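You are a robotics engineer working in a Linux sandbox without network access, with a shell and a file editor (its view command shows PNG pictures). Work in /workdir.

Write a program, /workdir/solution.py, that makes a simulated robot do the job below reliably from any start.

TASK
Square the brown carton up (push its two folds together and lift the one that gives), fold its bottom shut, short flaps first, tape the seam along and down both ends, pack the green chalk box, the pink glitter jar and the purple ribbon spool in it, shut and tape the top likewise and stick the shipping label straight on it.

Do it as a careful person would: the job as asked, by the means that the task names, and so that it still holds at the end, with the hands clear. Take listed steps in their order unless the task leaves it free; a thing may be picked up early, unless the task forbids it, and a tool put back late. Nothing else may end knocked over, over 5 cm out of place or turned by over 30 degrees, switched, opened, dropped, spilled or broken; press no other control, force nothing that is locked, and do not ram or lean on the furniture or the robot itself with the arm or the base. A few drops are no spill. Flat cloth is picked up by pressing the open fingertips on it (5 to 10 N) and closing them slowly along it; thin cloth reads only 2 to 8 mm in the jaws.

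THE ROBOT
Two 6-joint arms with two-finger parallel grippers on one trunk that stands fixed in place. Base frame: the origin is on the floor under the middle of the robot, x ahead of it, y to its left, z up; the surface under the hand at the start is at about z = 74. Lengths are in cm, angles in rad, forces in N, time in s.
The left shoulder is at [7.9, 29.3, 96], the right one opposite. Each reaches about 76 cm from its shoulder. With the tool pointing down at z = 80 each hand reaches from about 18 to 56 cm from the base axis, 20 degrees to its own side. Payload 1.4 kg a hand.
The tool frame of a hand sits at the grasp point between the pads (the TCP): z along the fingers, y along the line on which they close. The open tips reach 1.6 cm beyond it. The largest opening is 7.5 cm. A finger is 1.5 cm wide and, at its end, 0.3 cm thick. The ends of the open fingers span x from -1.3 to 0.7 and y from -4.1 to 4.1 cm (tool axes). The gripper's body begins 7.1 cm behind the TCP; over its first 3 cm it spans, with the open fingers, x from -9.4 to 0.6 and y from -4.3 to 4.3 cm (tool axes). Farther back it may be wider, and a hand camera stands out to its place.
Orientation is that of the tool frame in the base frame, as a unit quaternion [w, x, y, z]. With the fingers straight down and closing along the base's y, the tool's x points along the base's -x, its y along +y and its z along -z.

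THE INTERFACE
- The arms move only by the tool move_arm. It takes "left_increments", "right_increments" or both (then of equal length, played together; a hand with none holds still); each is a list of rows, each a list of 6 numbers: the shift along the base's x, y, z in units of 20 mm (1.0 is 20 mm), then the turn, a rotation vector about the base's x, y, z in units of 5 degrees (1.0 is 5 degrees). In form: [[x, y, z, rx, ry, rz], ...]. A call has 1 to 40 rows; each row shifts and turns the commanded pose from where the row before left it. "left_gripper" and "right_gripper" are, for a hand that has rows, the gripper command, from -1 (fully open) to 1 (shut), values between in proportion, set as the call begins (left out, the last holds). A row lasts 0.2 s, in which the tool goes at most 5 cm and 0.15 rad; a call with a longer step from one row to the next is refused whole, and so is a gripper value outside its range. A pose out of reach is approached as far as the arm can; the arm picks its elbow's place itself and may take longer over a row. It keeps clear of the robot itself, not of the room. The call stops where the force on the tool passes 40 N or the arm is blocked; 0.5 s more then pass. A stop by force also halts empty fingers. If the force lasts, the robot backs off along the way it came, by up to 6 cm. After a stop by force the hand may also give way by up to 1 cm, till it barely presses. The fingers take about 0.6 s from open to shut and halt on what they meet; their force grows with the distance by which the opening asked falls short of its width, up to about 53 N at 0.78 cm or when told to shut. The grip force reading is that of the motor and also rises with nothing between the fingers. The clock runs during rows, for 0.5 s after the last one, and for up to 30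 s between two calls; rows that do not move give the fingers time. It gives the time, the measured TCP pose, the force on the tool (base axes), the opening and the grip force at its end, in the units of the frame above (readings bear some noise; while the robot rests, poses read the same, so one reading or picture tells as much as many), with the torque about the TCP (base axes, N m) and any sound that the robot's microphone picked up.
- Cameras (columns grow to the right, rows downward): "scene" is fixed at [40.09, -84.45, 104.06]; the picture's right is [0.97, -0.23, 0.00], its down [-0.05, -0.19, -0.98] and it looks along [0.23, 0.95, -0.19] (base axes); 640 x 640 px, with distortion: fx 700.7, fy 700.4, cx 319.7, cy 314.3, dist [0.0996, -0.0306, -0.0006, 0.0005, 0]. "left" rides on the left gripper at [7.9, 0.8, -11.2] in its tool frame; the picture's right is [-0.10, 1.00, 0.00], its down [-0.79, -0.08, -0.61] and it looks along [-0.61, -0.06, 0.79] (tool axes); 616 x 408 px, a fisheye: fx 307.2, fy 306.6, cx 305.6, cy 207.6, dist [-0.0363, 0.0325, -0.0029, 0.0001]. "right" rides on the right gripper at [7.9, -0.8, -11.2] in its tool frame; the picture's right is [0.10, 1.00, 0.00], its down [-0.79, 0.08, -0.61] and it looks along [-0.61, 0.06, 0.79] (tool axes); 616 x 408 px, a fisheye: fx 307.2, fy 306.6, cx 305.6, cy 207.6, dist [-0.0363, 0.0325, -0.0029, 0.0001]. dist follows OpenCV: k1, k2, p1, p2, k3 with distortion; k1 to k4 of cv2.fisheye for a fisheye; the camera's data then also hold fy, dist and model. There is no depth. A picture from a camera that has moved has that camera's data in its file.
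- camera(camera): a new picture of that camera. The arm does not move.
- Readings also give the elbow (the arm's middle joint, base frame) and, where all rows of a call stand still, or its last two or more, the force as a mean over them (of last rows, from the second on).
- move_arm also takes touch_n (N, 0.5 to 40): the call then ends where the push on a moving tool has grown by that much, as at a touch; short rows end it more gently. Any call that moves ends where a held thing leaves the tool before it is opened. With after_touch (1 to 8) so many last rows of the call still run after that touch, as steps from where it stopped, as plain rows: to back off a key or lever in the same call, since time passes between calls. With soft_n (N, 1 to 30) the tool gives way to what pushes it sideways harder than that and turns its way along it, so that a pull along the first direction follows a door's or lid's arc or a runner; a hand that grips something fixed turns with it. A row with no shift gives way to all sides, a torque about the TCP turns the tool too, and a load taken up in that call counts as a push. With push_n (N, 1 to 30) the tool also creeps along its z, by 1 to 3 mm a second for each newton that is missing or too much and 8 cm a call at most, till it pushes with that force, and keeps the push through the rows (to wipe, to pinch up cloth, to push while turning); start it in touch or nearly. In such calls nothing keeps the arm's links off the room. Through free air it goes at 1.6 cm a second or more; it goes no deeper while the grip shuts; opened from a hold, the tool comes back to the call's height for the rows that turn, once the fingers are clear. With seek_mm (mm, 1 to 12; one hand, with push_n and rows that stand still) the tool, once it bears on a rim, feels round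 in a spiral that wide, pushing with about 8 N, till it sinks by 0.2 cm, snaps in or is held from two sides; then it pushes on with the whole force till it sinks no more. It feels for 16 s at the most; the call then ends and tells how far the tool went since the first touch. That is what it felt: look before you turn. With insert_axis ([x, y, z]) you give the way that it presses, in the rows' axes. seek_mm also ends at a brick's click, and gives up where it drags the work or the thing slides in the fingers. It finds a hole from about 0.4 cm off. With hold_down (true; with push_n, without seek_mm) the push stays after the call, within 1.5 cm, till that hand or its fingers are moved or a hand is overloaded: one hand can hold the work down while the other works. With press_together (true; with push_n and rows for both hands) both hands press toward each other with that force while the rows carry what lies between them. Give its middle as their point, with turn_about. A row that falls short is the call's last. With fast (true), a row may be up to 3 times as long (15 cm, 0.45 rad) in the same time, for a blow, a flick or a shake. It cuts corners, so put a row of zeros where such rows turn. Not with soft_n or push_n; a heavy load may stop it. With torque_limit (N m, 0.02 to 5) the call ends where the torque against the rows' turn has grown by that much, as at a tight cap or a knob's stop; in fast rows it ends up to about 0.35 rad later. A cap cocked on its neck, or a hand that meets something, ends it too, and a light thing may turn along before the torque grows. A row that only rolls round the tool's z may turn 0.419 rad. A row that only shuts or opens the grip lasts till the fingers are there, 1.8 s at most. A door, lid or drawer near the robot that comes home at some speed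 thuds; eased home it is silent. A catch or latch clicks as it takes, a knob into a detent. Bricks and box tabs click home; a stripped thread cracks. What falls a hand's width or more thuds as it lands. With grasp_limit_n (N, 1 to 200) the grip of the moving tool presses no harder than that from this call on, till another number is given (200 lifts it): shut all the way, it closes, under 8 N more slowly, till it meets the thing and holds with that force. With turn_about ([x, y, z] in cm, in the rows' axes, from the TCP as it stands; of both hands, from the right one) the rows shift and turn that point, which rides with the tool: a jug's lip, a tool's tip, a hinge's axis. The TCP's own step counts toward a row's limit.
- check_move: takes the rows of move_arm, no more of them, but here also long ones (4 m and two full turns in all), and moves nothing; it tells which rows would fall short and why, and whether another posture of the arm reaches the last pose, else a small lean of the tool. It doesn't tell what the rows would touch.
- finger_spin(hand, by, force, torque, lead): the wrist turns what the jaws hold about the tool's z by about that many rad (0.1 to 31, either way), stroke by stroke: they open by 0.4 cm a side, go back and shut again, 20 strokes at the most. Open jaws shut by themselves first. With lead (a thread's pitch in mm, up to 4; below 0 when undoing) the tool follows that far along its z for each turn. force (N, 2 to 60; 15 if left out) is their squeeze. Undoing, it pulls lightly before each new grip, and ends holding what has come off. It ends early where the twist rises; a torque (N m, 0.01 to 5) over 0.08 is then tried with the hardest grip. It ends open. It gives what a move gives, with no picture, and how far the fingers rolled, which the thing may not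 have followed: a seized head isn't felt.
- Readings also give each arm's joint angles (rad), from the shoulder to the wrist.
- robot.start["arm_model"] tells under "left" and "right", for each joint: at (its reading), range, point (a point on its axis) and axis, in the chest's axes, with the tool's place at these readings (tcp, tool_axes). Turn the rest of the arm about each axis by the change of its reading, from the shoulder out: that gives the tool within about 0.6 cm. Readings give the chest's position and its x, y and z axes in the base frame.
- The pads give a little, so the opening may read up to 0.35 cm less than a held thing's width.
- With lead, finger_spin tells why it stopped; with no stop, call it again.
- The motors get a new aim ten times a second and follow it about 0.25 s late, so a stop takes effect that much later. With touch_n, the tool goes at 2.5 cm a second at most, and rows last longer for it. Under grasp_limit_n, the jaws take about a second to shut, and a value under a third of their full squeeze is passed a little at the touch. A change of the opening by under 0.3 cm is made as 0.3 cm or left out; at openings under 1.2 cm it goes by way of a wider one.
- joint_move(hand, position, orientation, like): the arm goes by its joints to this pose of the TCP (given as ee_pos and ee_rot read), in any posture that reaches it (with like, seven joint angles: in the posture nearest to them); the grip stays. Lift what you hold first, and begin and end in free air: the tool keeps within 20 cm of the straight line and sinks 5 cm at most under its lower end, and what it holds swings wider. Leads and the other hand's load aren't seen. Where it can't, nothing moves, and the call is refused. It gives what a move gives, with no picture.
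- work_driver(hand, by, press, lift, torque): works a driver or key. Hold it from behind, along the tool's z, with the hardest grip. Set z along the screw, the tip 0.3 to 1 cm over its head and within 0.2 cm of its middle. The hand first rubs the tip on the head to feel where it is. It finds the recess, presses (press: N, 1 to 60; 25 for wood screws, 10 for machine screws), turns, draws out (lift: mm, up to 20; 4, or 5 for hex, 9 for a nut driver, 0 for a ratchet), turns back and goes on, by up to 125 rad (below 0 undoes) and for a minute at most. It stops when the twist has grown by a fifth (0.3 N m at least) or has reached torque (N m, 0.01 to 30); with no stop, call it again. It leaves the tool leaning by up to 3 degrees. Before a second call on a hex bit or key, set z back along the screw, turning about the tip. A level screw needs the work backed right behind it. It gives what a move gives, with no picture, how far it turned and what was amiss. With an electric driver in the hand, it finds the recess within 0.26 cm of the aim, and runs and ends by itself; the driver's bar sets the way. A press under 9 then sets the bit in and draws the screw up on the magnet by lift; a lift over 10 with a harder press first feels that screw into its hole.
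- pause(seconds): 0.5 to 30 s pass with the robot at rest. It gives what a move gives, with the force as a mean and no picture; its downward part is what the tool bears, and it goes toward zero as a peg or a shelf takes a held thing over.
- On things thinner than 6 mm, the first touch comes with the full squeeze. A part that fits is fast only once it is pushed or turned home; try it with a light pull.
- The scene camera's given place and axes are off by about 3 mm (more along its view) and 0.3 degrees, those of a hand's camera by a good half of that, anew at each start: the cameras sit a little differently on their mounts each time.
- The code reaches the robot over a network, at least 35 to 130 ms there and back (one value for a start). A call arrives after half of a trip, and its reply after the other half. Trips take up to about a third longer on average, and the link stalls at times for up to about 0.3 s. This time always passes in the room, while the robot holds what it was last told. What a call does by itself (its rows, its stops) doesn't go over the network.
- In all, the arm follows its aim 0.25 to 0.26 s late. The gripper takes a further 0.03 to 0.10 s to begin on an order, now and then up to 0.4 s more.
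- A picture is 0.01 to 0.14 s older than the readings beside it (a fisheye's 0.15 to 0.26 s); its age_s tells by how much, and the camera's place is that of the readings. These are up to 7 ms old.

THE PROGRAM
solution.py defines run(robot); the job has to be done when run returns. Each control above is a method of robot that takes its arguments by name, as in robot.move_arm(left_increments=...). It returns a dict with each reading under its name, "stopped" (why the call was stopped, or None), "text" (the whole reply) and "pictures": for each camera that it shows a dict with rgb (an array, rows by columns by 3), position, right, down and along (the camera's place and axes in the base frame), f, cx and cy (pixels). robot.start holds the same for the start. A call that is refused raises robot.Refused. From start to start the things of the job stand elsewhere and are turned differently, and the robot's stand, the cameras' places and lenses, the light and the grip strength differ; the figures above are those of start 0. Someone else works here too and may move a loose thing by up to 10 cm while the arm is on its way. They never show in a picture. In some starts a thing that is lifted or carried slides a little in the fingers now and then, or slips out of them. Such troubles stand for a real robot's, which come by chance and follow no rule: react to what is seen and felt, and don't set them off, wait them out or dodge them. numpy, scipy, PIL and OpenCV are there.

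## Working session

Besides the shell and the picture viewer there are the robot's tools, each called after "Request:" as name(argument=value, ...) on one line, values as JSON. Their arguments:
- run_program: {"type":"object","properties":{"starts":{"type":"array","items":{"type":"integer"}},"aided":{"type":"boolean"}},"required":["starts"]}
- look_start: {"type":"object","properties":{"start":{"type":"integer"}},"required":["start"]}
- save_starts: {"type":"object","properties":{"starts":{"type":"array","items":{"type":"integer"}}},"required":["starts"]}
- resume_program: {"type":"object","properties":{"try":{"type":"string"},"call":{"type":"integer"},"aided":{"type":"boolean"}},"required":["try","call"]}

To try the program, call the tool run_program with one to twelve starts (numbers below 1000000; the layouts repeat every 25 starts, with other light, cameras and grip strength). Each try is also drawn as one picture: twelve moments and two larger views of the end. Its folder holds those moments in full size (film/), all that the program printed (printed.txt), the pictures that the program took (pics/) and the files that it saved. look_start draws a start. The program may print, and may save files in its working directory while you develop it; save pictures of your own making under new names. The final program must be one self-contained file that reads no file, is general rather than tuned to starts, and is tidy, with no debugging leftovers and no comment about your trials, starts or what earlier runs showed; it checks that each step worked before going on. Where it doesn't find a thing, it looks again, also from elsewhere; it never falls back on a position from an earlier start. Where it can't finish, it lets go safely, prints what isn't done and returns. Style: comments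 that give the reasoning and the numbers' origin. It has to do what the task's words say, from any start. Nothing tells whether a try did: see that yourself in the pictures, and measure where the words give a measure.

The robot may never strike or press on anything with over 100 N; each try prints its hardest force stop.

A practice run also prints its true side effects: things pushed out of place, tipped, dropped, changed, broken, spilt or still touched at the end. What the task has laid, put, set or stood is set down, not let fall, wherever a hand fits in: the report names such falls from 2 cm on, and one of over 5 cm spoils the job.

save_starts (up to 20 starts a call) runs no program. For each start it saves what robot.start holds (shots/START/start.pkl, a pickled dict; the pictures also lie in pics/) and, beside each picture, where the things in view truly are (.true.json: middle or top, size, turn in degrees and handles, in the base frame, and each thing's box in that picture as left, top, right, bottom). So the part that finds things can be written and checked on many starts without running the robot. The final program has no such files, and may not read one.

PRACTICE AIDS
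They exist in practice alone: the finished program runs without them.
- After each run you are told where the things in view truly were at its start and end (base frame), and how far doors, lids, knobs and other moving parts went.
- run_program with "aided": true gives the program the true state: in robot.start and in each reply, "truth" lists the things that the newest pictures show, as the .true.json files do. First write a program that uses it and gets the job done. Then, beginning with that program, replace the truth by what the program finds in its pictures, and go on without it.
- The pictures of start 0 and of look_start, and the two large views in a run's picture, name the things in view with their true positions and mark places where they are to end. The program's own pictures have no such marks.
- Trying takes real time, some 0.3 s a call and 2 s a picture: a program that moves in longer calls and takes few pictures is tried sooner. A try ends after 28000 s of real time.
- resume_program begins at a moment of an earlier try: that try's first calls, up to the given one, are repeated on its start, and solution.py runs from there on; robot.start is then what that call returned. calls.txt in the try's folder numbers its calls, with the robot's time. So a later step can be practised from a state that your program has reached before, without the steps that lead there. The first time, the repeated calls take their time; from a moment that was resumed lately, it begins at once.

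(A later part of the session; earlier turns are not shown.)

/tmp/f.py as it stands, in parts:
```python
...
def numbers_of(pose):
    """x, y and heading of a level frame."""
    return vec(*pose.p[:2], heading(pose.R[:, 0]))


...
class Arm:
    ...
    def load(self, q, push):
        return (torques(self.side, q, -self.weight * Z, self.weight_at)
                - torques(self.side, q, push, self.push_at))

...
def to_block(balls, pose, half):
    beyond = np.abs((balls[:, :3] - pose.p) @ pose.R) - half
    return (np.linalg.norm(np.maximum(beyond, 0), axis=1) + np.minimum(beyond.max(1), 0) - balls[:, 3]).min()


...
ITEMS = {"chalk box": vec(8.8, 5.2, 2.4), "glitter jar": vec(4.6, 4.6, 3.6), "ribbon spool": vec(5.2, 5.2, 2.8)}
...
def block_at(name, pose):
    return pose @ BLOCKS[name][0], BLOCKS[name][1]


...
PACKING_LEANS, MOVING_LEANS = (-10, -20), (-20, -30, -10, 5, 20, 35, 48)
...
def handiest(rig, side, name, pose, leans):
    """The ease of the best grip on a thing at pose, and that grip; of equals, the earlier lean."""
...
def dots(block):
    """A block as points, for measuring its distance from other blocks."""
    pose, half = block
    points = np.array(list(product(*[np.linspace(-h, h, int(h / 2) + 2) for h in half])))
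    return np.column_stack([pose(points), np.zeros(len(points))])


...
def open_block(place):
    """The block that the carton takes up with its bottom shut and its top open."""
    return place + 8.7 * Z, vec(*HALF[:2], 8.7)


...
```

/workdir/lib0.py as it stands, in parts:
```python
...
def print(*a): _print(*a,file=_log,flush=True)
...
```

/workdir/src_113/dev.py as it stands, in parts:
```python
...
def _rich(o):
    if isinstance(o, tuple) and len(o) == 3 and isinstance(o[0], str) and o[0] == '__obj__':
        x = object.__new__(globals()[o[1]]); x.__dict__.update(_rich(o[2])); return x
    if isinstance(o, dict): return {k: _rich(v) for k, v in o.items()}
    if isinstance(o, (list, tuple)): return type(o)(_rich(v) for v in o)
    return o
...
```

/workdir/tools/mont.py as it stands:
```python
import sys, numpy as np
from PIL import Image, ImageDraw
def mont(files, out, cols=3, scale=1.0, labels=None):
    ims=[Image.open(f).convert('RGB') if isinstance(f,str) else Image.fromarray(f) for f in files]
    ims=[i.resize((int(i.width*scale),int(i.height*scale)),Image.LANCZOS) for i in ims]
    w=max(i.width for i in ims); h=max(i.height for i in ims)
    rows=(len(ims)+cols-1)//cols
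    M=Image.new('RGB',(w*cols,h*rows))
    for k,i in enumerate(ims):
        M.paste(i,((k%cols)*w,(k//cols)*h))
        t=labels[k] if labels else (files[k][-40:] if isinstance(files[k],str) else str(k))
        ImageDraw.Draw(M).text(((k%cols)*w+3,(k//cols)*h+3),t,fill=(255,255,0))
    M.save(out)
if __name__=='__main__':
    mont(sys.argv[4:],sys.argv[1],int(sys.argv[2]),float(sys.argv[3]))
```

```bash
cd /workdir; cat src/70_pack.py
```

```text
# ---------------------------------------------------------------- the things to pack
# Frame of each: origin under its middle, x along its length.

PACKING_LEANS, MOVING_LEANS = (-10, -20), (-20, -30, -10, 5, 20, 35, 48)


def packed(x, y, z, bearing, sideways, endways):
    return Pose((x, y, z), exp(np.radians([sideways, endways, 0])) @ rot(Z, bearing) @ DOWN)


# Where the tool lets each go, in the carton's frame. The hand with its camera is longer than the
# carton, so it leans away from the camera, which then clears the flaps.
# They stand in a row with the tall jar in the middle, where the short flaps do not reach down.
PACKED = {"chalk box": packed(-7.7, 0, 5.3, 0, -4, 11), "glitter jar": packed(2.3, -1.2, 5.7, 180, -7, -11),
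          "ribbon spool": packed(7.3, 1.0, 5.7, 185, 4, -6)}


def item_grip(name, bearing, lean):
    """Tool pose, in a thing's frame, whose fingertips reach 1.5 cm down its sides. The chalk box
    is taken near one end, so that the rest of it lies under the palm."""
    along = 2.0 * (name == "chalk box") - max(0, lean - 20) / 35  # fingers that lie flat reach past the middle
    at = rot(Z, bearing) @ vec(along, 0, ITEMS[name][2] - 1.5)
    return Pose(at, aslant(bearing, lean)) @ Pose((0.3, 0, -1.6 + abs(lean) / 90))


def grip_ease(rig, side, name, tool):
    if rig.margin(side, tool) < 0.02:
        return -1.0
    return min(1.5, ease(rig, side, [tool, eased(rig, side, tool + 6 * Z)], ignore=(name, "table", "other arm")))


def handiest(rig, side, name, pose, leans):
    """The ease of the best grip on a thing at pose, and that grip; of equals, the earlier lean."""
    best = (-9, None)
    for lean in leans:
        grips = [item_grip(name, bearing, lean) for bearing in range(0, 360, 180 if name == "chalk box" else 15)]
        option = max(((grip_ease(rig, side, name, pose @ grip), grip) for grip in grips), key=lambda option: option[0])
        if option[0] > best[0] + 0.1:
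            best = option
        if best[0] > 1.0:
            break
    return best


def holding(rig, side, name):
    return -0.7 < rig.gap(side) - ITEMS[name][1] < 0.4


def check_hold(rig, side):
    name = rig.arms[side].holds[0]
    if not holding(rig, side, name):
        raise Trouble(f"lost the {name}")


def take_item(rig, side, name, leans):
    def choose(pose):
        score, grip = handiest(rig, side, name, pose, leans)
        if score < -0.4:  # the balls round the hand are that much too large
            raise Trouble(f"the {name} is out of reach")
        return grip

    park(rig, OTHER[side])
    grip = close_in(rig, side, name, choose, 7.5)
    rig.grip(side, 0, grasp_limit_n=20)  # thirty times their weight, and short of denting them
    st(rig, name, side); showitem(rig, name, side)  # DEV
    if not holding(rig, side, name):
        raise Trouble(f"missed the {name}")
    del rig.room[name]
    arm = rig.arms[side]
    arm.holds = name, grip
    arm.held = placed(grip.inv(), np.array([(x * (ITEMS[name][0] - 4.6), 0, 1.5, 3.0) for x in (-0.5, 0.5)]))
    rise(rig, side, 6)
    check_hold(rig, side)
    return grip


def let_go(rig, side, height):
    arm = rig.arms[side]
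    check_hold(rig, side)
    rig.grip(side, ITEMS[arm.holds[0]][1] + 0.9, grasp_limit_n=200)
    arm.empty()
    rise(rig, side, height, speed=1.2)


def set_down(rig, side, place):
    name, grip = rig.arms[side].holds
    travel(rig, side, eased(rig, side, place @ grip + 5 * Z))
    rig.go(side, place @ grip + 2 * Z)
    rig.settle(side)
    rig.go(side, place @ grip + -0.2 * Z, speed=0.5)
    let_go(rig, side, 6)
    put(rig, name, place)


def packing_way(rig, name, place):
    """Straight down, but 1.4 cm farther from the end wall till the thing is inside."""
    inward = -1.4 * np.sign(PACKED[name].p[0]) * (name != "glitter jar") * X
    return [eased(rig, "left", place @ (PACKED[name] + (h * Z + (h > 3) * inward))) for h in (18, 14, 11, 8, 5, 2.5, 0)]


def pack_item(rig, name, carton):
    take_item(rig, "left", name, PACKING_LEANS)
    way = packing_way(rig, name, carton.place)
    travel(rig, "left", way[0])
    confirm(rig, carton)
    rig.go("left", way[1])
    rig.settle("left")
    check_hold(rig, "left")
    rig.go("left", *way[2:], speed=0.8)
    st(rig, 'in', 'left'); showbox(rig); showitem(rig, name)  # DEV
    let_go(rig, "left", 16)
    showitem(rig, name)  # DEV
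```

```bash
cd /workdir; grep -n "" runs/127_start211/log.txt | cut -c1-220 | head -150
```

```text
1:  sees flat carton [ 49.2 -35.8  74.3] 0.89 3
2:  scenes [np.float64(1.0)]
3:calibration 20 [172, 174, 173] 0.4 [ 48.  -35.9  74. ]
4:  sees leaflet [ 80.5 -37.5   2.4] 0.65 21
5:  sees feeder [ 62.4  -2.2 -31.1] 0.74 21
6:  sees gun [ 74.9 -56.8  30.8] 0.71 21
7:  sees chalk box [46.3  1.9 97.1] 0.72 21
8:  sees ribbon spool [55.2 16.4  0. ] 0.8 21
9:  sees glitter jar [36.6 -5.8  0. ] 0.67 21
10:offset [-1.3  0.4  0. ]
11:CKPT 1 41 81.3
12:===== 1 make room
13:  place to fold and tape [ 46.5 -16.  137. ] 0.95
14:  place to fold and tape [ 50.  -17.5 137. ] 1.11
15:  place to pack [40. -2. 60.] 0.79
16:  stand 29 86 right [105, -1]
17:  place to square the carton [ 42. -22.  92.] -0.07
18:  CPU 41 39.4 MB 443
19:  hover 43 glitter jar [-0.3 -0.4  0. ] 0.56
20:      err -0.2 0.4 
21:  hover 49 glitter jar [ 0.1 -0.   0. ] 0.63
22:      err -0.1 0.5 
23:#50 glitter jar l tip 36.5 -6.0 76.0 lag -0.1 0.1 0.0 (0 0 0) F (1 1 3) g 4.49
24:    glitter jar in box 25.7 1.4 -14.4 tilt 0 in hand -0.2 -0.2 1.8
25:  moves glitter jar left [36.4 -6.2  0. ] [38. 22. 20.] 3
26:  hover 61 chalk box [-0.   0.5 -2.1] 0.64
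27:      err -0.1 -0.2 yaw -1.9
28:  hover 66 chalk box [-0.  -0.1  2. ] 0.68
29:      err -0.1 -0.1 yaw 0.0
30:#67 chalk box l tip 45.5 4.0 75.0 lag -0.1 -0.0 0.2 (0 0 0) F (0 1 1) g 5.19
31:    chalk box in box 35.8 0.8 -7.5 tilt 0 in hand -2.2 0.3 1.6
32:  moves chalk box left [45.8  1.9 95.1] [46. 16. 80.] 3
33:  place to lay the gun [ 68.  -56.9  24. ] 1.09
34:  place to lay the gun aside [ 59. -72.  12.] 1.01
35:  sees gun [ 74.6 -56.2  32.8] 0.73 2
36:  hover 82 gun [ 0.5 -0.3  0.4] 0.54
37:      err -0.3 -0.1 yaw -1.8
38:  hover 88 gun [0.9 0.6 1.2] 0.68
39:      err -0.9 0.2 yaw -0.6
40:#89 gun r tip 54.2 -65.8 76.5 lag -0.2 0.1 0.9 (1 -1 0) F (-3 4 4) g 2.18
41:    gun centre off -0.1 -0.2 -1.0 yaw 34.0 tilt 12
42:    gun centre off -0.2 -0.3 -1.1 yaw 13.0 tilt 2
43:      err 0.1 0.5 yaw 0.0
44:      err 0.1 0.5 yaw 0.0
45:  sees gun [ 59.3 -72.4  12. ] 0.69 2
46:CKPT 2 102 213.6
47:===== 2 square the carton
48:  sees flat carton [ 48.1 -36.   73.6] 0.95 3
49:  #107 flat [ 48.1 -35.9  73.6] err [-0.  -0.1 -0.6] 2
50:  reach over ['right'] 1.2 ['0.0 0.0 0.6']
51:  confirm [-0.1  0.1  0.3] 0.96 0.95
52:  sees flat carton [ 42.6 -22.6  70.4] 0.92 3
53:  #122 flat [ 42.7 -22.6  70.5] err [-0.1  0.1  0.2] 2
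54:  reach over ['left', 'right'] 1.74 ['14.0 0.0 0.6', '-14.0 0.0 0.6']
55:  confirm [-0.1 -0.  -0.5] 0.89 0.9
56:  sees flat carton [ 41.9 -21.7  91.3] 0.92 3
57:  #138 flat [ 42.1 -21.7  91. ] err [-0.1  0.  -0.2] 2
58:  confirm [-0.2  0.  -0.1] 0.9 0.9
59:#146 table l tip 41.5 -3.4 74.0 lag -0.3 0.0 0.8 (-1 2 0) F (-3 3 8) g 0.0
60:#146 table r tip 42.5 -39.9 74.2 lag 0.1 0.0 1.0 (0 0 0) F (-1 1 5) g 0.58
61:{'left': array([18.3,  0.3, -0. ]), 'right': array([-18.2,  -0.1,   0.2])}
62:#148 touch l tip 41.5 -3.4 74.0 lag -0.3 0.0 0.8 (-1 2 0) F (-4 4 7) g 0.0
63:#148 touch r tip 42.6 -38.2 74.3 lag 0.3 -0.5 -0.0 (-1 0 0) F (3 -5 1) g 0.6
64:{'left': array([18.3,  0.3, -0. ]), 'right': array([-16.5,  -0.3,   0.3])}
65:  ERR 150 left [0.082, 0.002, -0.038, -0.133] square_up
66:  ERR 150 right [0.076, 0.045, 0.052, 0.139] square_up
67:#150 push l tip 42.1 -3.6 74.1 lag 0.3 -0.1 0.9 (-1 0 0) F (-2 19 3) g 0.0
68:#150 push r tip 42.8 -37.8 74.2 lag 0.4 -0.1 0.5 (0 0 -1) F (2 -20 4) g 0.52
69:{'left': array([18.1, -0.3,  0.1]), 'right': array([-16.1,  -0.4,   0.2])}
70:  ERR 151 right [0.072, 0.005, 0.035, 0.161] arc
71:  ERR 151 left [0.081, -0.006, -0.036, -0.144] arc
72:#151 arc 10 l tip 42.3 -3.6 74.1 lag 0.5 -0.1 0.9 (-1 0 0) F (-2 18 3) g 0.0
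73:#151 arc 10 r tip 42.2 -37.6 75.6 lag -0.2 0.1 -0.4 (0 0 0) F (3 -20 -2) g 0.51
74:      wall 7.1 B 0,-,0,0 T 0,-,0,0
75:  ERR 152 right [0.078, 0.009, 0.036, 0.13] arc
76:  ERR 152 left [0.069, -0.002, -0.031, -0.128] arc
77:#152 arc 22 l tip 42.2 -3.7 74.1 lag 0.5 -0.3 0.9 (-1 -1 0) F (4 14 1) g 0.0
78:#152 arc 22 r tip 42.2 -37.1 78.3 lag -0.2 -0.2 -0.3 (0 0 0) F (2 -18 2) g 0.53
79:      wall 18.4 B 0,-,0,0 T 0,-,0,0
80:#153 arc 40 l tip 42.1 -3.7 74.0 lag 0.3 -0.3 0.8 (-1 -1 0) F (0 8 4) g 0.0
81:#153 arc 40 r tip 42.1 -35.0 82.1 lag -0.2 -0.3 0.1 (-1 0 0) F (2 -13 4) g 0.56
82:      wall 36.4 B 0,-,0,0 T 0,-,0,0
83:#154 arc 60 l tip 42.3 -3.7 74.0 lag 0.5 -0.2 0.8 (-1 -1 0) F (-1 3 6) g 0.0
84:#154 arc 60 r tip 42.2 -31.5 85.3 lag -0.0 -0.6 0.5 (-1 0 -1) F (2 -10 5) g 0.59
85:      wall 55.3 B 0,-,0,0 T 0,-,0,0
86:#155 arc 90 l tip 42.3 -3.7 74.0 lag 0.5 -0.2 0.8 (-1 -1 0) F (0 1 5) g 0.0
87:#155 arc 90 r tip 42.2 -22.9 87.9 lag 0.1 1.0 1.2 (3 0 0) F (6 -5 4) g 0.62
88:      wall 93.7 B 0,-,0,0 T 0,-,0,0
89:#157 arc 91 l tip 42.3 -3.7 74.0 lag 0.5 -0.2 0.8 (-1 -1 0) F (-1 1 6) g 0.0
90:#157 arc 91 r tip 42.4 -22.7 86.9 lag 0.3 -0.0 -0.4 (-2 0 1) F (0 0 8) g 3.56
91:      wall 99.2 B 0,-,0,0 T 0,-,0,0
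92:#158 arc 102 l tip 42.3 -3.7 74.0 lag 0.5 -0.2 0.8 (-1 -1 0) F (0 1 6) g 0.0
93:#158 arc 102 r tip 41.7 -19.6 86.2 lag -0.3 0.4 -0.8 (-1 1 1) F (0 0 8) g 3.57
94:      wall 112.7 B 0,-,0,0 T 0,-,0,0
95:#161 arc 124 l tip 41.7 4.8 82.9 lag 0.0 0.2 -0.3 (0 0 0) F (-4 1 -2) g 0.0
96:#161 arc 124 r tip 41.8 -15.5 83.9 lag -0.2 -0.4 -1.0 (-2 1 0) F (-1 -1 6) g 3.54
97:      wall 132.1 B 0,-,0,0 T 0,-,0,0
98:#163 arc 85 l tip 41.9 4.8 83.1 lag 0.2 0.2 -0.1 (0 0 0) F (0 1 -2) g 0.0
99:#163 arc 85 r tip 42.1 -25.2 87.1 lag -0.0 -0.1 -0.1 (-1 0 0) F (-5 2 0) g 3.52
100:      wall 92.6 B 0,-,0,0 T 0,-,0,0
101:  #169 SEE 42.0 -13.6 88.2 L sh -2 (0 0 0 0) q 0.92 | err -0.0 -0.1 0.0 0 wall 92.3 B 0,0,0,0 T 0,0,0,0
102:CKPT 3 169 368.7
103:===== 3 stand it up
104:  stand 29 86 right [105, -1]
105:  confirm [ 0.1 -0.   0.1] 0.94 0.93
106:#174 shut r tip 35.5 -13.7 90.8 lag 0.4 0.0 0.4 (0 -2 -1) F (1 -1 0) g 0.26
107:  #184 SEE 46.2 -15.6 137.1 S sh 3 (0 0 0 0) q 0.93 | err 0.2 0.3 0.0 0 wall 86.7 B 0,0,0,-2 T 0,0,1,-
108:CKPT 4 184 404.9
109:===== 4 fold its bottom
110:  confirm [ 0.  -0.   0.3] 0.85 0.84
111:#192 astride l tip 38.3 -8.5 97.6 lag -0.1 0.2 -0.2 (0 0 0) F (0 -1 2) g 6.0
112:#192 astride r tip 54.3 -23.0 96.2 lag 0.2 -0.3 -0.2 (0 0 0) F (9 -1 3) g 5.95
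113:  #194 9 behind ['0.1 -0.0', '0.4 0.0'] X ['0.0 -0.0', '0.0 0.0']  l(7 r5.3 y0.1) r(7 r5.0 y0.3) box 45.9 -15.8 86.2 yaw 137 z (0 0 -10) wall 86.8 B 9,8,0,-2 T 0,0,1,-
114:  #195 17 behind ['0.1 -0.0', '0.4 0.1'] X ['0.0 -0.0', '0.0 0.1']  l(15 r5.3 y0.0) r(14 r5.0 y0.4) box 45.9 -15.8 86.1 yaw 137 z (0 0 -10) wall 87.1 B 16,15,0,-2 T 0,0,1,-
115:  #196 26 behind ['1.3 0.2', '0.5 0.0'] X ['0.9 0.2', '0.0 0.2']  l(19 r4.2 y-0.2) r(23 r4.9 y0.3) box 45.9 -15.8 86.1 yaw 137 z (0 0 -10) wall 87.1 B 21,25,0,-2 T 0,0,1,-
116:  #197 35 behind ['1.3 0.0', '0.4 0.1'] X ['1.9 0.3', '0.0 0.3']  l(30 r4.2 y-0.2) r(32 r5.0 y0.2) box 45.9 -15.8 86.1 yaw 137 z (0 0 -10) wall 87.0 B 31,34,0,-2 T 0,0,1,-
117:  #198 45 behind ['1.2 -0.2', '0.5 0.2'] X ['2.0 0.0', '0.0 0.4']  l(43 r4.2 y-0.1) r(41 r4.9 y0.2) box 45.9 -15.8 86.1 yaw 137 z (0 0 -10) wall 87.0 B 44,43,0,-2 T 0,0,1,-
118:  #199 58 behind ['1.2 -0.1', '0.5 -0.2'] X ['2.0 -0.1', '0.1 0.2']  l(56 r4.2 y-0.0) r(57 r4.9 y0.2) box 45.9 -15.9 86.1 yaw 137 z (0 0 -10) wall 87.1 B 56,60,0,-2 T 0,0,1,-
119:  #200 75 behind ['0.5 0.1', '0.7 0.0'] X ['2.0 0.0', '0.3 0.3']  l(71 r4.9 y0.2) r(72 r4.7 y0.1) box 46.1 -16.2 86.1 yaw 138 z (0 0 -10) wall 88.1 B 70,76,-1,-2 T 0,0,1,-
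120:  #201 105 behind ['-0.4 -0.1', '0.8 -0.5'] X ['0.9 -0.1', '0.7 -0.3']  l(104 r5.8 y0.0) r(108 r4.6 y0.2) box 46.3 -16.2 86.1 yaw 138 z (0 0 -10) wall 88.2 B 112,111,-1,-2 T 0,0,1,-
121:  #202 138 behind ['-0.0 0.1', '0.4 -0.6'] X ['0.3 -0.0', '0.6 -1.1']  l(135 r5.5 y0.0) r(143 r5.0 y0.3) box 46.3 -16.2 86.1 yaw 138 z (0 0 -10) wall 88.2 B 147,144,-1,-2 T 0,0,1,-
122:  #210 SEE 46.3 -16.0 137.7 S sh 2 (90 90 0 0) q 0.92 | err 0.1 0.3 0.0 1 wall 87.4 B 88,86,-2,-2 T 0,0,1,-
123:  confirm [ 0.1 -0.   0.8] 0.93 0.92
124:#215 shut l tip 45.7 -5.7 95.9 lag -0.1 0.2 -0.3 (0 0 1) F (-2 3 0) g 0.26
125:  #218  box 46.1 -16.1 86.1 yaw 137 z (0 0 -10) wall 88.6 B 88,89,-1,76 T 0,-,1,0
126:  #226 SEE 46.3 -16.3 136.0 S sh 1 (90 90 0 40) q 0.94 | err 0.1 0.1 0.0 1 wall 88.4 B 88,88,-1,42 T 0,-,1,0
127:  confirm [-0. -0.  0.] 0.92 0.92
128:#231 shut l tip 36.0 -16.4 96.3 lag 0.1 -0.1 0.1 (0 0 0) F (-1 2 2) g 0.25
129:  #234  box 46.0 -16.4 86.2 yaw 135 z (0 0 -10) wall 88.2 B 89,88,76,41 T 0,-,0,1
130:  #242 SEE 46.2 -16.5 134.7 S sh 2 (90 90 45 40) q 0.93 | err 0.1 0.1 0.0 1 wall 88.7 B 88,87,41,41 T 0,0,1,-
131:CKPT 5 242 514.8
132:===== 5 tape its bottom
133:  sees gun [ 59.3 -72.6  10.4] 0.71 2
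134:  hover 249 gun [ 0.6 -0.4  0.5] 0.69
135:      err 0.7 0.2 yaw -1.1
136:  hover 255 gun [-0.1 -0.2 -1. ] 0.66
137:      err 0.7 0.1 yaw -2.1
138:#256 gun r tip 40.7 -73.2 75.3 lag -0.1 -0.1 0.4 (0 0 0) F (3 -6 3) g 2.18
139:    gun centre off -0.5 0.0 -0.3 yaw 11.0 tilt 2
140:  grip [0.3 0.1 1.3 3.5] 91 0.35
141:  confirm [-0.  0.  0.] 0.92 0.92
142:#265 down 30 l tip 42.1 -12.4 91.9 lag 0.0 -0.1 0.2 (-1 0 0) F (-1 0 10) g 4.0
143:  #265  box 46.0 -16.5 86.1 yaw 135 z (0 0 -10) wall 88.8 B 90,90,90,90 T 0,-,-,1
144:  ERR 266 left [-0.002, 0.075, 0.048, 0.125] roll
145:#266 -12.4 -4.1 -10.0 0.0 0.0 at -12.1 0.4 -5.0 box 0.1 0.1  B 90,90,90,90 
146:    gun centre off -0.5 0.0 0.6 yaw 114.0 tilt 93
147:  ERR 270 left [-0.002, 0.075, 0.048, 0.125] roll
148:#270 -11.5 -4.1 -10.0 0.0 0.0 at -11.7 -0.3 -3.9 box 0.1 0.1  B 90,90,90,90 
149:#271 -11.5 -4.1 -10.0 5.0 0.0 at -11.4 -0.3 -3.9 box 0.1 0.1 rip B 90,90,90,90 
150:#272 -11.5 -1.4 -10.0 5.0 0.0 at -11.3 -0.3 -1.5 box 0.1 0.1 rip B 90,90,90,90 
```

```bash
cd /workdir; cat tools/dev.py; cat src/15_room.py
```

```text
import os,sys,glob,pickle,json
sys.path.insert(0,'/workdir/tools')
_c=os.getcwd(); os.chdir('/tmp')
for _f in sorted(glob.glob('/workdir/src/[0-9]*.py'))+['/workdir/src/dev.py']: exec(compile(open(_f).read(),_f,'exec'))
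os.chdir(_c); _log=sys.stdout
import camlib as cl
from mont import mont
def ortho(v, frame, xr, yr, z=0, s=30, step=2):
    xs = np.arange(xr[0], xr[1], 1 / s); ys = np.arange(yr[1], yr[0], -1 / s); gx, gy = np.meshgrid(xs, ys)
    px = v.project(frame(np.column_stack([gx.ravel(), gy.ravel(), np.full(gx.size, z)]))).astype(np.float32).reshape(*gx.shape, 2)
    im = cv2.remap(np.ascontiguousarray(v.rgb), px[..., 0], px[..., 1], cv2.INTER_CUBIC)
    if step:
        for x in range(int(np.ceil(xr[0] / step)) * step, int(xr[1]) + 1, step):
            c = int((x - xr[0]) * s); cv2.putText(im, str(x), (c + 2, 12), 0, 0.4, (255, 255, 0))
            for y in range(int(np.ceil(yr[0] / step)) * step, int(yr[1]) + 1, step):
                r = int((yr[1] - y) * s); cv2.circle(im, (c, r), 1, (0, 255, 0), -1); cv2.putText(im, str(y), (2, r), 0, 0.4, (255, 255, 0))
    return im
def save(im, name='a'): cv2.imwrite(f'/workdir/view/{name}.png', np.ascontiguousarray(im[..., ::-1]))
def gamma(im, g=0.6): return (255 * (im / 255.0) ** g).astype(np.uint8)
def overlay(patch, parts, size=300):
    k=size/patch.size; im=cv2.resize(cv2.remap(np.ascontiguousarray(patch.view.rgb),patch.source,None,cv2.INTER_CUBIC),(size,size),interpolation=cv2.INTER_CUBIC); im=gamma(im,0.8)
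    hid=cv2.resize(cv2.remap(patch.view.hidden,patch.source,None,cv2.INTER_NEAREST),(size,size)); im[hid>0,2]=np.minimum(255,im[hid>0,2].astype(int)+60)
    for pts,c in parts:
        l=(pts-patch.pose.p)@patch.pose.R; px=(l[:,:2]/np.maximum(l[:,2:],2)*patch.focal+patch.size/2+0.5)*k-0.5
        cv2.polylines(im,[cv2.convexHull((16*px).astype(np.int32))],True,(0,255,255) if c else (255,255,0),1,cv2.LINE_AA,4)
    return im
def grid(ims,cols):
    ims=list(ims)+[ims[0]*0]*(-len(ims)%cols); return np.vstack([np.hstack(ims[i:i+cols]) for i in range(0,len(ims),cols)])
def tint_im(patch,c,size=300):
    t=cv2.resize(patch.tint(c),(size,size)); return np.dstack([(127+127*t).astype(np.uint8)]*3)
class StartRobot:
    def __init__(s,k): s.start=pickle.load(open(f'/workdir/shots/{k}/start.pkl','rb'))
    def camera(s,camera): return s.start


# ---------------------------------------------------------------- keeping clear
# Arms are clouds of balls (x, y, z, radius), measured on pictures of one hand taken by the
# other; everything else is a block: a pose and half sizes.

PALM_BALLS = np.array([(x, y, -7.4, 1.9) for x in (-0.8, -4.3, -7.8) for y in (-2.9, 0, 2.9)]
                      + [(-4.4, 0, z, 3.1) for z in (-10.5, -13.5, -16.5)]
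                      + [(-7.5, 0, -10, 2.0), (1, 0, -12.5, 1), (3.5, 0, -12.5, 1), (6, 0, -12.5, 1),
                         (8.7, 0, -12.2, 2.0)])
FINGER_BALLS = np.array([(0.2, 0.1, 1.1, 0.5), (-0.8, 0.1, 1.1, 0.5), (-0.1, 0.3, -0.3, 0.85), (-1.5, 0.3, -0.3, 0.85),
                         (-0.4, 0.7, -2.2, 1.2), (-2.6, 0.7, -2.2, 1.2), (-0.6, 1.2, -5, 1.5), (-3, 1.2, -4.7, 1.5),
                         (-5.6, 1.2, -5.3, 1.5), (-8.1, 1.2, -6, 1.5)])
# The slab that carries both arms, with the margin that the robot keeps from it, their turrets and the table.
FIXED = {"stand": (Pose((2, 0, 86.5)), vec(12.7, 42, 3.5)), "table": (Pose((60, 0, TABLE - 20)), vec(40, 99, 20)),
         **{side + " turret": (Pose((7, 30 * g, 95)), vec(7, 7, 7)) for side, g in SIDES.items()}}


def hand_balls(gap):
    finger = FINGER_BALLS + (0, gap / 2, 0, 0)
    return np.vstack([finger, finger * (1, -1, 1, 1), PALM_BALLS])


def placed(pose, balls):
    return np.column_stack([pose(balls[:, :3]), balls[:, 3]])


def arm_balls(side, q, hand):
    """The hand's balls (tool frame), placed, then 4 of the wrist, 6 of the forearm and 4 of the upper
    arm. These are fitted to where check_move says that the arms would meet."""
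    pose, (_, shoulder, elbow, wrist, hub, _), directions = chain(side, q)
    motor, end = hub + 6 * SIDES[side] * directions[4], wrist + 2 * unit(np.cross(wrist - elbow, directions[2]))
    links = np.vstack([motor, np.linspace(hub, wrist, 3), np.linspace(end, elbow, 7)[1:],
                       np.linspace(elbow, shoulder, 6)[1:-1]])
    return np.vstack([placed(pose, hand), np.column_stack([links, [3.7, 3.8, 4.4, 5.2] + [3.8] * 10])])


def to_block(balls, pose, half):
    beyond = np.abs((balls[:, :3] - pose.p) @ pose.R) - half
    return (np.linalg.norm(np.maximum(beyond, 0), axis=1) + np.minimum(beyond.max(1), 0) - balls[:, 3]).min()


def to_balls(a, b):
    return (cdist(a[:, :3], b[:, :3]) - a[:, 3:] - b[:, 3]).min()


def from_trunk(balls):
    return min(to_block(balls, *block) for name, block in FIXED.items() if name != "table")


def clearances(rig, side, gap=None, ignore=()):
    """A function of the joint angles: the distances from that arm to the other and to each block."""
    def balls(side, gap):
        return np.vstack([hand_balls(max(rig.gap(side), gap or 0)), rig.arms[side].held])

    other = OTHER[side]
    hand, there = balls(side, gap), arm_balls(other, inverse(other, rig.aim(other))[0], balls(other, 0))
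    blocks = [block for name, block in {**FIXED, **rig.room}.items() if name not in ignore]
    if "other arm" in ignore:
        there = there[-1:]

    def distances(q):
        here = arm_balls(side, q, hand)
        # The wrist stays well ahead of the turret's axis and of the robot: else the posture flips.
        wrist = here[len(hand) + 1:len(hand) + 4, :2] - (6, 30 * SIDES[side])
        ahead = min((wrist @ (np.cos(q[0]), -SIDES[side] * np.sin(q[0]))).min() - 9, wrist[0, 0])
        arms = min(to_balls(here, there), to_balls(here[:len(hand)], here[-4:])) - 1
        return np.array([ahead, arms] + [to_block(here[:-4], *block) for block in blocks])

    return distances


def route(distances, first, last, raised, berth):
    """Joint angles to pass on a free way: straight, else over the top by way of the raised
    postures (one list for each end), else where two random trees meet."""
    # An end that is nearer to something than berth sets its own bound.
    least = np.minimum(berth, np.minimum(distances(first), distances(last)) - 0.2)

    def free(a, b):
        parts = np.linspace(0, 1, int(np.abs(b - a).max() / 0.05) + 2)[1:]
        return all((distances(a + (b - a) * t) >= least).all() for t in np.r_[parts[::-4], parts])

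    trees = [[[end]] + [[end, q] for q in ups if free(end, q)] for end, ups in zip((first, last), raised)]
    ways = sorted((a + b[::-1] for a in trees[0] for b in trees[1]), key=lambda way: np.abs(np.diff(way, axis=0)).sum())
    for way in ways:
        if all(free(a, b) for a, b in zip(way, way[1:])):
            return way[1:]
    random = np.random.default_rng(0)
    for k in range(2000):
        mine, others = trees[k % 2], trees[1 - k % 2]
        branch = mine[random.integers(len(mine))]
        q = branch[-1] + random.normal(0, (0.15, 0.2, 0.2, 0.25, 0.25, 0.25)) + 0.15 * (others[0][0] - branch[-1])
        q = np.clip(q, LOW + 0.12, HIGH - 0.12)
        if q[2] < FORE_BEND + 0.3 or not free(branch[-1], q):
            continue
        mine.append(branch + [q])
        near = min(others, key=lambda b: np.abs(b[-1] - q).max())
        if free(q, near[-1]):
            way = (mine[-1] + near[::-1])[::1 if k % 2 == 0 else -1]
            kept, i = [], 0
            while i < len(way) - 1:
                i = next(j for j in range(len(way) - 1, i, -1) if j == i + 1 or free(way[i], way[j]))
                kept.append(way[i])
            return kept
    raise NoWay("found no free way for an arm")


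def eased(rig, side, pose):
    """pose, leaning toward the shoulder as far as the wrist needs: high up it cannot point down."""
    across = np.cross(pose.p - (6, 30 * SIDES[side], 0), Z)
    leans = (pose.turned(rot(across, angle), pose.p) for angle in range(0, 60, 2))
    return next((lean for lean in leans if rig.margin(side, lean) > 0.08), pose)


def ease(rig, side, poses, gap=7.5, ignore=()):
    """How comfortably an arm takes all these poses: the least of its distance from things (cm)
    and its joints' margin (tenths of a rad)."""
    least = 10 * min(rig.margin(side, pose) for pose in poses)
    if least > 0:
        distances = clearances(rig, side, gap, ignore)
        least = min(least, *(distances(inverse(side, pose)[0]).min() for pose in poses))
    return least


def rise(rig, side, by, **options):
    rig.go(side, *[eased(rig, side, rig.aim(side) + h * Z) for h in np.linspace(0, by, int(by / 3) + 2)[1:]], **options)


def travel(rig, side, pose, gap=None, rest=0, speed=3.2):
    """Takes one hand to pose through free air."""
    def raised(pose):
        q = inverse(side, pose)[0]
        ups = [inverse(side, pose + rise * Z) for rise in (4, 8, 14, 20)]
        return [up for up, margin in ups if margin > 0.1] + [q - (0, tilt, 0, 0, 0, 0) for tilt in (0.25, 0.5)]

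    here, other = rig.aim(side), rig.arms[OTHER[side]]
    if other.aim is other.outlook and clearances(rig, side, gap)(inverse(side, pose)[0])[1] < 2:
        park(rig, other.side)
    rig.arms[side].trim = np.zeros(6)  # it held for the last posture only
    # 2 cm covers the lag of the soft arms. If the robot finds that too near to itself, a wider way is taken.
    for berth in (2.0, 4.0, 6.0):
        path = [here]
        for q in route(clearances(rig, side, gap), inverse(side, here)[0], inverse(side, pose)[0],
                       (raised(here), raised(pose)), berth):
            path += rig.swing(side, forward(side, q), speed=speed, start=path[-1])
        try:
            rig.play({side: path[1:]}, {side: gap}, rest=rest)
            return rig.catch_up(side)
        except Halted as why:
            if "would meet" not in str(why):
                raise
            reached = np.argmin([np.abs(inverse(side, step)[0] - rig.arms[side].read).max() for step in path])
            rig.play({side: path[:max(1, reached)][::-1]})
    raise NoWay("an arm would meet the robot")


def back_off(rig):
    """Ends all pushing and takes the hands out of touch; what they carry stays held."""
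    def stepped(side, pose):
        with suppress(Halted):
            if rig.margin(side, pose) > 0.03:
                rig.go(side, pose, speed=1)
                if np.linalg.norm(rig.lag(side)) < 2:
                    return True
                rig.go(side, rig.where(side))  # it is caught; pulling on would only wind the arm up
        return False

    for arm in rig.arms.values():
        arm.aim, arm.push, arm.trim = arm.where(), NO_PUSH, np.zeros(6)
    with suppress(Halted):
        rig.play({side: [rig.aim(side)] * 2 for side in SIDES})
    for side, arm in rig.arms.items():
        if not arm.holds and clearances(rig, side)(arm.read)[2:].min() < 1.5:
            with suppress(Halted):
                rig.grip(side, rig.gap(side) + 3, grasp_limit_n=200)
            stepped(side, arm.aim + -3 * arm.aim.R[:, 2])
    ways = {side: [way for way in product((-1, 0, 1), (-1, 0, 1), (0, 1)) if any(way)] for side in SIDES}
    for _, side in product(range(7), SIDES):
        if clearances(rig, side)(rig.arms[side].read)[1:].min() < 1.5:
            # Straight up, unless another way leads farther off the robot itself.
            from_robot = clearances(rig, side, ignore=("table", *rig.room))
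            steps = {way: eased(rig, side, rig.aim(side) + 3 * unit(way)) for way in ways[side]}
            way = max(steps, key=lambda way: min(3, from_robot(inverse(side, steps[way])[0])[1:].min()) + unit(way)[2])
            if not stepped(side, steps[way]):
                ways[side].remove(way)
```

```bash
cd /workdir; grep -n "" runs/127_start211/log.txt | sed -n '/===== 7/,$p' | cut -c1-220 | head -70; cat runs/127_start211/printed.txt | tail -20 | cut -c1-300; ls runs/127_start211
```

```text
194:===== 7 pack it
195:  confirm [ 0.1 -0.1 -0.1] 0.94 0.93
196:  #352 SEE 42.5 -7.9 91.9 S sh 1 (0 0 0 0) q 0.94 | err 0.1 0.2 -0.1 -1 wall 88.8 B 90,-,90,90 T 0,0,1,0
197:  confirm [-0.1  0.2 -0.6] 0.95 0.93
198:  #365 SEE 39.8 -1.6 59.1 S sh -3 (0 0 0 0) q 0.92 | err -0.0 0.2 -0.0 1 wall 88.8 B -,90,90,90 T 0,0,1,1
199:TROUBLE found no place for the chalk box ['clear_item:raise Trouble(f"found no place for the {']
200:  #373 SEE 39.8 -1.5 59.4 S sh -3 (0 0 0 0) q 0.91 | err -0.1 0.2 -0.0 1 wall 88.8 B 90,90,-,90 T 0,0,1,1
201:TROUBLE found no place for the chalk box ['clear_item:raise Trouble(f"found no place for the {']
202:  #381 SEE 39.8 -1.5 59.3 S sh -3 (0 0 0 0) q 0.90 | err -0.0 0.1 -0.0 1 wall 88.8 B 90,90,-,90 T 0,0,1,1
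203:TROUBLE found no place for the chalk box ['clear_item:raise Trouble(f"found no place for the {']
204:  #389 SEE 39.8 -1.5 59.6 S sh -3 (0 0 0 0) q 0.91 | err -0.1 0.2 -0.0 1 wall 88.8 B 90,90,-,90 T 0,0,1,1
205:TROUBLE found no place for the chalk box ['clear_item:raise Trouble(f"found no place for the {']
206:  sees gun [ 58.9 -72.4   9.6] 0.75 2
207:  hover 398 gun [ 0.4 -0.2 -0.1] 0.65
208:      err -0.4 0.1 yaw -1.5
209:  hover 404 gun [ 0.5 -0.1  0.2] 0.82
210:      err -0.7 -0.1 yaw -1.3
211:#405 gun r tip 36.3 -73.1 75.2 lag -0.0 -0.0 -0.3 (0 0 0) F (-1 2 2) g 2.18
212:    gun centre off -0.6 -0.2 0.1 yaw 10.0 tilt 1
213:    gun centre off -0.5 -0.2 0.3 yaw 33.0 tilt 13
214:  ERR 411 right [0.001, 0.034, -0.129, 0.035] lay_gun
215:      err -0.6 0.7 yaw 0.2
216:      err -0.6 0.7 yaw 0.2
217:  sees gun [ 74.9 -58.   29.4] 0.75 2
218:CKPT 12 419 890.3
219:===== 12 END
Could not pack it: found no place for the chalk box
Could not pack it: found no place for the chalk box
Could not pack it: found no place for the chalk box
Could not pack it: found no place for the chalk box
Not done: pack it, fold its top, tape its top, stick the label on
calls.txt
ckpt_1.pkl
ckpt_12.pkl
ckpt_2.pkl
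ckpt_3.pkl
ckpt_4.pkl
ckpt_5.pkl
ckpt_6.pkl
ckpt_7.pkl
film
film.png
log.txt
pics
printed.txt
see_169.pkl
see_184.pkl
see_210.pkl
see_226.pkl
see_242.pkl
see_311.pkl
see_325.pkl
see_339.pkl
see_352.pkl
see_365.pkl
see_373.pkl
see_381.pkl
see_389.pkl
solution.py
survey.pkl
tape0.pkl
```

```bash
cd /workdir; cat src/dev.py | head -80; cat > /tmp/t1.py <<'E'
exec(open('/workdir/tools/dev.py').read())
job,off,ever=_rich(pickle.load(open('/workdir/runs/127_start211/ckpt_12.pkl','rb'))[1])
rig=job.rig
print({k:numbers_of(v) for k,v in rig.things.items()})
print(numbers_of(job.packing), numbers_of(job.carton.place), rig.room.keys())
print(rig.room['carton'][0].p, rig.room['carton'][1], open_block(job.packing)[1])
for name in ITEMS:
    pose=rig.things[name]
    for nm,pl in (('planned',job.packing),('now',job.carton.place)):
        later=copy(rig); later.room={**rig.room,'carton':open_block(pl)}
        print(name,nm,handiest(later,'left',name,pose,PACKING_LEANS)[0],handiest(later,'left',name,pose,MOVING_LEANS)[0])
    print(' real',handiest(rig,'left',name,pose,PACKING_LEANS)[0],handiest(rig,'left',name,pose,MOVING_LEANS)[0], to_block(dots(rig.room['carton']),*block_at(name,pose)))
E
python3 /tmp/t1.py
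```

```text
# ======================= development hooks (not in the final program)
import pickle, base64, time, traceback, resource
_T = [time.process_time()]
np.set_printoptions(precision=1, suppress=True, linewidth=200)
_log = open('log.txt', 'w')
def note(*a): print(*[round(float(x), 2) if isinstance(x, (float, np.floating)) else x for x in a], file=_log, flush=True)
f1 = lambda v: ' '.join('%.1f' % x for x in v)
f0 = lambda v: '(' + ' '.join('%d' % round(x) for x in v) + ')'
class Counted:
    def __init__(s, robot, n=0): s.r = robot; s.n = n; s.start = robot.start; s.Refused = robot.Refused; s.truth = {}; s.ever = {}; s.see(robot.start)
    def see(s, r):
        if r.get('truth'):
            s.truth = {t['name'].replace('brown carton ', ''): t for t in r['truth']}; s.ever.update(s.truth)
    def __getattr__(s, k):
        f = getattr(s.r, k)
        def g(**kw):
            dt = time.process_time() - _T[0]
            if dt > 12: note('  CPU', s.n, dt, 'MB', resource.getrusage(0).ru_maxrss // 1000)
            r = f(**kw); s.n += 1; s.see(r); _T[0] = time.process_time(); return r
        return g
_send = Rig.send
def _send2(self, told, gaps=None, **o):
    try: _send(self, told, gaps, **o)
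    except Halted as e: note('  STOP', self.robot.n, str(e)[:140]); raise
    finally:
        for s in told:
            e = (inverse(s, self.arms[s].told)[0] - self.arms[s].read)[:4]
            if np.abs(e).max() > 0.125: note('  ERR', self.robot.n, s, np.round(e, 3).tolist(), [f.name for f in traceback.extract_stack() if f.name not in ('play','_play2','_send2','send','go')][-1])
        snd = [str(v) for k, v in self.reply.items() if 'sound' in k or 'hear' in k]
        if snd and set(snd[0].split(', ')) - {'rip', 'snap'}: note('  SOUND', self.robot.n, snd)
Rig.send = _send2
_play = Rig.play
def _play2(self, paths, *a, **o):
    for s, P in paths.items():
        q, m = min((self.arms[s].joints(p) for p in P), key=lambda x: x[1])
        if m < 0.01: note('  !! margin', self.robot.n, s, m, q)
    return _play(self, paths, *a, **o)
Rig.play = _play2
def st(rig, tag='', *sides):
    for s in sides or SIDES:
        w = rig.where(s)
        note(f'#{rig.robot.n} {tag} {s[0]} tip', f1(w(TIP)), 'lag', f1(rig.lag(s)), f0(np.degrees(log(w.R @ rig.aim(s).R.T))), 'F', f0(rig.reply[s + '_wrist_force']), 'g', rig.gap(s))
def flapstr(T):
    g = lambda n: '%d' % round(T[n]['now']) if n in T else '-'
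    wall = next((T[n]['now'] if n != 'back wall' else 180 - T[n]['now'] for n in ('left wall', 'right wall', 'back wall') if n in T), None)
    return f'wall {wall} B ' + ','.join(g(f'{n} bottom flap') for n in ('left', 'right', 'front', 'back')) + ' T ' + ','.join(g(f'{n} top flap') for n in ('left', 'right', 'front', 'back'))
def angles_(rig): note('     ', flapstr(rig.robot.truth))
def checkpoint(name, job):
    rig = job.rig; robot, reply = rig.robot, rig.reply; rig.robot = None; rig.reply = {k: v for k, v in reply.items() if k != 'pictures'}
    pickle.dump((robot.n, _plain((job, OFFSET.copy(), robot.ever))), open(f'ckpt_{name}.pkl', 'wb')); rig.robot, rig.reply = robot, reply
    note('CKPT', name, robot.n, reply['clock'])
def _plain(o):
    if type(o).__module__ not in ('builtins', 'numpy') and hasattr(o, '__dict__'): return ('__obj__', type(o).__name__, _plain(o.__dict__))
    if isinstance(o, dict): return {k: _plain(v) for k, v in o.items()}
    if isinstance(o, (list, tuple)): return type(o)(_plain(v) for v in o)
    return o
def _rich(o):
    if isinstance(o, tuple) and len(o) == 3 and isinstance(o[0], str) and o[0] == '__obj__':
        x = object.__new__(globals()[o[1]]); x.__dict__.update(_rich(o[2])); return x
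    if isinstance(o, dict): return {k: _rich(v) for k, v in o.items()}
    if isinstance(o, (list, tuple)): return type(o)(_rich(v) for v in o)
    return o
def upgrade(job):
    if not hasattr(job.rig,'homes'): job.rig.homes={'gun':job.gun_home}
    for a in job.rig.arms.values(): a.sure=getattr(a,'sure',True); a.outlook=None
    put(job.rig,'feeder',job.rig.things['feeder']); put(job.rig,'leaflet',job.rig.things['leaflet']); job.rig.doubted=None
    if job.carton: job.carton.labelled=getattr(job.carton,'labelled',False)
def restore(robot):
    n, o = pickle.loads(base64.b64decode(CKPT)); job, OFFSET[:], ever = _rich(o)
    upgrade(job); job.rig.sounds = ''; job.rig.robot = Counted(robot, n); job.rig.robot.ever = {**ever, **job.rig.robot.ever}
    return job
def true_flat(T):
    if 'back wall' not in T: return None
    t = T['back wall']; u = unit(vec(*t['centre'][:2], 0) - vec(*t['pivot'][:2], 0))
    return flat(*(vec(*t['pivot']) + 17 * u)[:2], heading(u))
def showflat(rig, tag=''):
    t = true_flat(rig.robot.ever)
    if t: note(f'  #{rig.robot.n} flat', numbers_of(rig.things['flat carton']), 'err', numbers_of((t + OFFSET).inv() @ rig.things['flat carton']), tag)
{'flat carton': array([ 42.1, -21.7,  91. ]), 'table': array([ 67., -32.,   0.]), 'leaflet': array([ 80.5, -37.5,   2.4]), 'feeder': array([ 62.4,  -2.2, -31.1]), 'gun': array([ 74.9, -58. ,  29.4]), 'chalk box': array([46., 16., 80.]), 'ribbon spool': array([55.2, 16.4,  0. ]), 'glitter jar': array([38., 22.,  0.])}
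[40. -2. 60.] [39.8 -1.5 59.6] dict_keys(['leaflet', 'feeder', 'label', 'ribbon spool', 'glitter jar', 'chalk box', 'carton', 'gun'])
[39.8 -1.5 82.8] [10.7  7.3  8.6] [10.3  7.3  8.7]
chalk box planned 0.7756856938290717 0.7756856938290717
chalk box now 0.43181804819096037 0.7870341305265347
 real 0.09976556761746735 0.7870341305265347 2.642633080921917
glitter jar planned 1.5 1.5
glitter jar now 1.5 1.5
 real 1.5 1.5 8.315341295637392
ribbon spool planned 1.3909454922680595 1.3909454922680595
ribbon spool now 1.3909454922680595 1.3909454922680595
 real 1.3909454922680595 1.3909454922680595 8.988428440922737
```

```bash
cd /workdir; grep -n "^ITEMS" -A3 src/*.py; for r in runs/127_start1{53,61,66,67,69,75} runs/127_start200; do echo $r; sed -n '/===== 7/,/===== 8/p' $r/log.txt | grep -E "in box|moves|STOP|TROUBLE|ERR" | cut -c1-200; done
```

```text
src/25_shapes.py:14:ITEMS = {"chalk box": vec(8.8, 5.2, 2.4), "glitter jar": vec(4.6, 4.6, 3.6), "ribbon spool": vec(5.2, 5.2, 2.8)}
src/25_shapes.py-15-LABEL = cuboid((-5, -3.1, 7.5), (5, 3.1, 7.5))
src/25_shapes.py-16-SHAPES = {
src/25_shapes.py-17-    "flat carton": [(cuboid((-16.7, -12, 0.5), (16.7, 12, 1.1)), "card")],
runs/127_start153
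    chalk box in box 30.5 8.0 1.2 tilt 0 in hand -0.5 0.7 1.1
  moves chalk box left [46.6 30.  18. ] [46.6 30.  18. ] 3
    chalk box in box 30.4 7.8 1.2 tilt 0 in hand -0.4 0.7 0.9
    chalk box in box -5.5 0.0 4.7 tilt 5 in hand -1.5 0.6 0.7
    chalk box in box -5.6 -0.1 1.9 tilt 0 in hand -5.1 1.8 19.0
    glitter jar in box 35.0 16.8 1.8 tilt 0 in hand -0.6 -1.9 1.6
    glitter jar in box 2.8 -1.0 4.1 tilt 7 in hand -0.7 -0.8 1.5
    glitter jar in box 2.4 -1.3 2.4 tilt 8 in hand -4.5 -2.5 18.2
    ribbon spool in box 25.5 20.1 1.4 tilt 0 in hand -0.7 -1.8 1.2
    ribbon spool in box 7.3 1.6 4.8 tilt 5 in hand -0.5 -0.9 1.3
    ribbon spool in box 7.3 1.7 2.2 tilt 0 in hand -2.3 -2.2 19.2
runs/127_start161
    chalk box in box 26.3 5.6 1.2 tilt 0 in hand -3.1 -1.0 0.5
    chalk box in box -5.0 -0.1 4.1 tilt 4 in hand -3.0 -0.3 0.9
    chalk box in box -5.0 -0.2 1.9 tilt 0 in hand -6.6 1.6 18.9
    glitter jar in box 19.8 13.5 1.8 tilt 0 in hand -1.3 0.6 1.3
    glitter jar in box 1.7 -1.1 4.3 tilt 7 in hand -0.2 -0.1 1.6
    glitter jar in box 1.6 -1.4 2.4 tilt 3 in hand -3.8 -3.1 19.2
    ribbon spool in box 23.6 -3.5 1.4 tilt 0 in hand -0.0 0.4 1.0
    ribbon spool in box 6.9 1.0 4.8 tilt 4 in hand -0.1 0.2 1.2
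    ribbon spool in box 6.8 1.1 2.2 tilt 0 in hand -1.9 -0.8 19.3
runs/127_start166
    chalk box in box 28.7 18.7 1.2 tilt 0 in hand -2.9 0.4 0.6
    chalk box in box -5.2 -0.1 4.2 tilt 5 in hand -3.0 0.3 0.8
    chalk box in box -5.3 -0.1 1.9 tilt 0 in hand -6.6 2.4 19.0
    glitter jar in box 20.2 9.9 1.8 tilt 0 in hand -0.6 -0.4 1.8
    glitter jar in box 2.1 -1.0 4.1 tilt 9 in hand 0.3 -0.5 2.0
    glitter jar in box 1.8 -1.3 2.4 tilt 6 in hand -3.6 -2.9 19.2
    ribbon spool in box 36.8 11.7 1.4 tilt 0 in hand -0.9 -0.4 0.9
    ribbon spool in box 6.9 1.4 5.0 tilt 3 in hand 0.1 -0.4 1.1
    ribbon spool in box 6.6 1.6 2.2 tilt 0 in hand -1.7 -1.4 19.4
runs/127_start167
    chalk box in box 22.8 21.2 1.2 tilt 0 in hand -2.6 0.2 0.6
    chalk box in box -5.2 0.1 3.8 tilt 5 in hand -2.7 0.1 0.8
    chalk box in box -5.2 0.0 1.9 tilt 0 in hand -6.1 1.8 18.7
  ERR 392 left [-0.024, 0.141, 0.058, 0.026] settle
  ERR 393 left [-0.028, 0.162, 0.073, 0.052] settle
  STOP 394 stopped in row 4 (left hand): the arm was blocked (hand on something outside); the commanded pose is now the measured one
TROUBLE stopped in row 4 (left hand): the arm was blocked (hand on something outside); the commanded pose is now the measured one ['pack_item:take_item(rig, "left", name, PACKING_LEA', 'take_item:grip
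    glitter jar in box 30.4 3.5 1.8 tilt 0 in hand -0.6 0.1 1.6
  moves glitter jar left [51.7 19.2  0. ] [32. 26.  0.] 3
    glitter jar in box 22.6 22.9 1.8 tilt 0 in hand 0.3 -0.3 1.6
    glitter jar in box 2.3 -1.0 4.2 tilt 8 in hand 0.0 -0.5 1.5
    glitter jar in box 1.8 -1.2 2.4 tilt 6 in hand -4.0 -2.4 18.8
    ribbon spool in box 30.1 30.4 1.3 tilt 0 in hand 0.1 0.0 1.3
    ribbon spool in box 7.0 1.2 4.9 tilt 4 in hand -0.1 -0.3 1.1
    ribbon spool in box 7.0 1.3 2.2 tilt 0 in hand -2.0 -1.1 19.0
runs/127_start169
    chalk box in box 22.4 31.0 1.2 tilt 0 in hand -2.4 -0.5 0.6
    chalk box in box -5.5 0.3 4.3 tilt 4 in hand -2.2 0.3 0.8
    chalk box in box -5.5 0.3 1.9 tilt 0 in hand -5.7 1.7 19.0
    glitter jar in box 12.6 24.3 1.8 tilt 0 in hand 0.0 -0.1 1.6
    glitter jar in box 2.8 -1.1 4.5 tilt 8 in hand -0.4 -0.2 1.4
    glitter jar in box 2.4 -1.5 2.4 tilt 8 in hand -4.6 -2.3 19.1
    ribbon spool in box 15.2 35.9 1.4 tilt 0 in hand 0.3 0.1 1.3
    ribbon spool in box 7.3 1.5 4.6 tilt 5 in hand -0.2 -0.2 1.0
    ribbon spool in box 7.2 1.5 2.2 tilt 0 in hand -2.8 -0.9 18.9
runs/127_start175
    chalk box in box 28.6 21.5 1.2 tilt 0 in hand -1.6 0.6 0.9
    chalk box in box -5.5 -0.2 3.8 tilt 6 in hand -2.7 0.2 0.9
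    chalk box in box -5.5 -0.2 1.9 tilt 0 in hand -6.2 1.7 18.6
    glitter jar in box 27.6 11.8 1.8 tilt 0 in hand 0.3 0.3 1.9
    glitter jar in box 2.2 -1.4 3.8 tilt 7 in hand -0.2 -0.3 1.8
    glitter jar in box 1.8 -1.8 2.4 tilt 6 in hand -4.0 -2.6 18.9
    ribbon spool in box 19.4 18.8 1.3 tilt 0 in hand 0.3 -0.2 1.4
    ribbon spool in box 6.9 0.8 4.7 tilt 5 in hand -0.1 -0.2 1.0
    ribbon spool in box 6.8 1.0 2.2 tilt 0 in hand -1.8 -1.1 19.2
runs/127_start200
    chalk box in box 29.3 21.5 1.2 tilt 0 in hand -3.2 0.0 0.6
    chalk box in box -5.6 -0.3 4.4 tilt 5 in hand -2.4 0.3 0.8
    chalk box in box -5.6 -0.4 1.9 tilt 0 in hand -6.1 2.0 18.8
    glitter jar in box 27.9 12.0 1.8 tilt 0 in hand 0.4 0.5 1.8
    glitter jar in box 2.7 -1.4 4.0 tilt 7 in hand 0.1 -0.2 1.7
    glitter jar in box 2.5 -1.8 2.4 tilt 8 in hand -3.7 -2.3 18.5
    ribbon spool in box 20.0 18.7 1.4 tilt 0 in hand 0.6 0.0 1.5
    ribbon spool in box 7.4 0.9 4.5 tilt 5 in hand 0.1 0.1 1.2
    ribbon spool in box 7.2 0.9 2.2 tilt 0 in hand -1.7 -0.6 19.2
```

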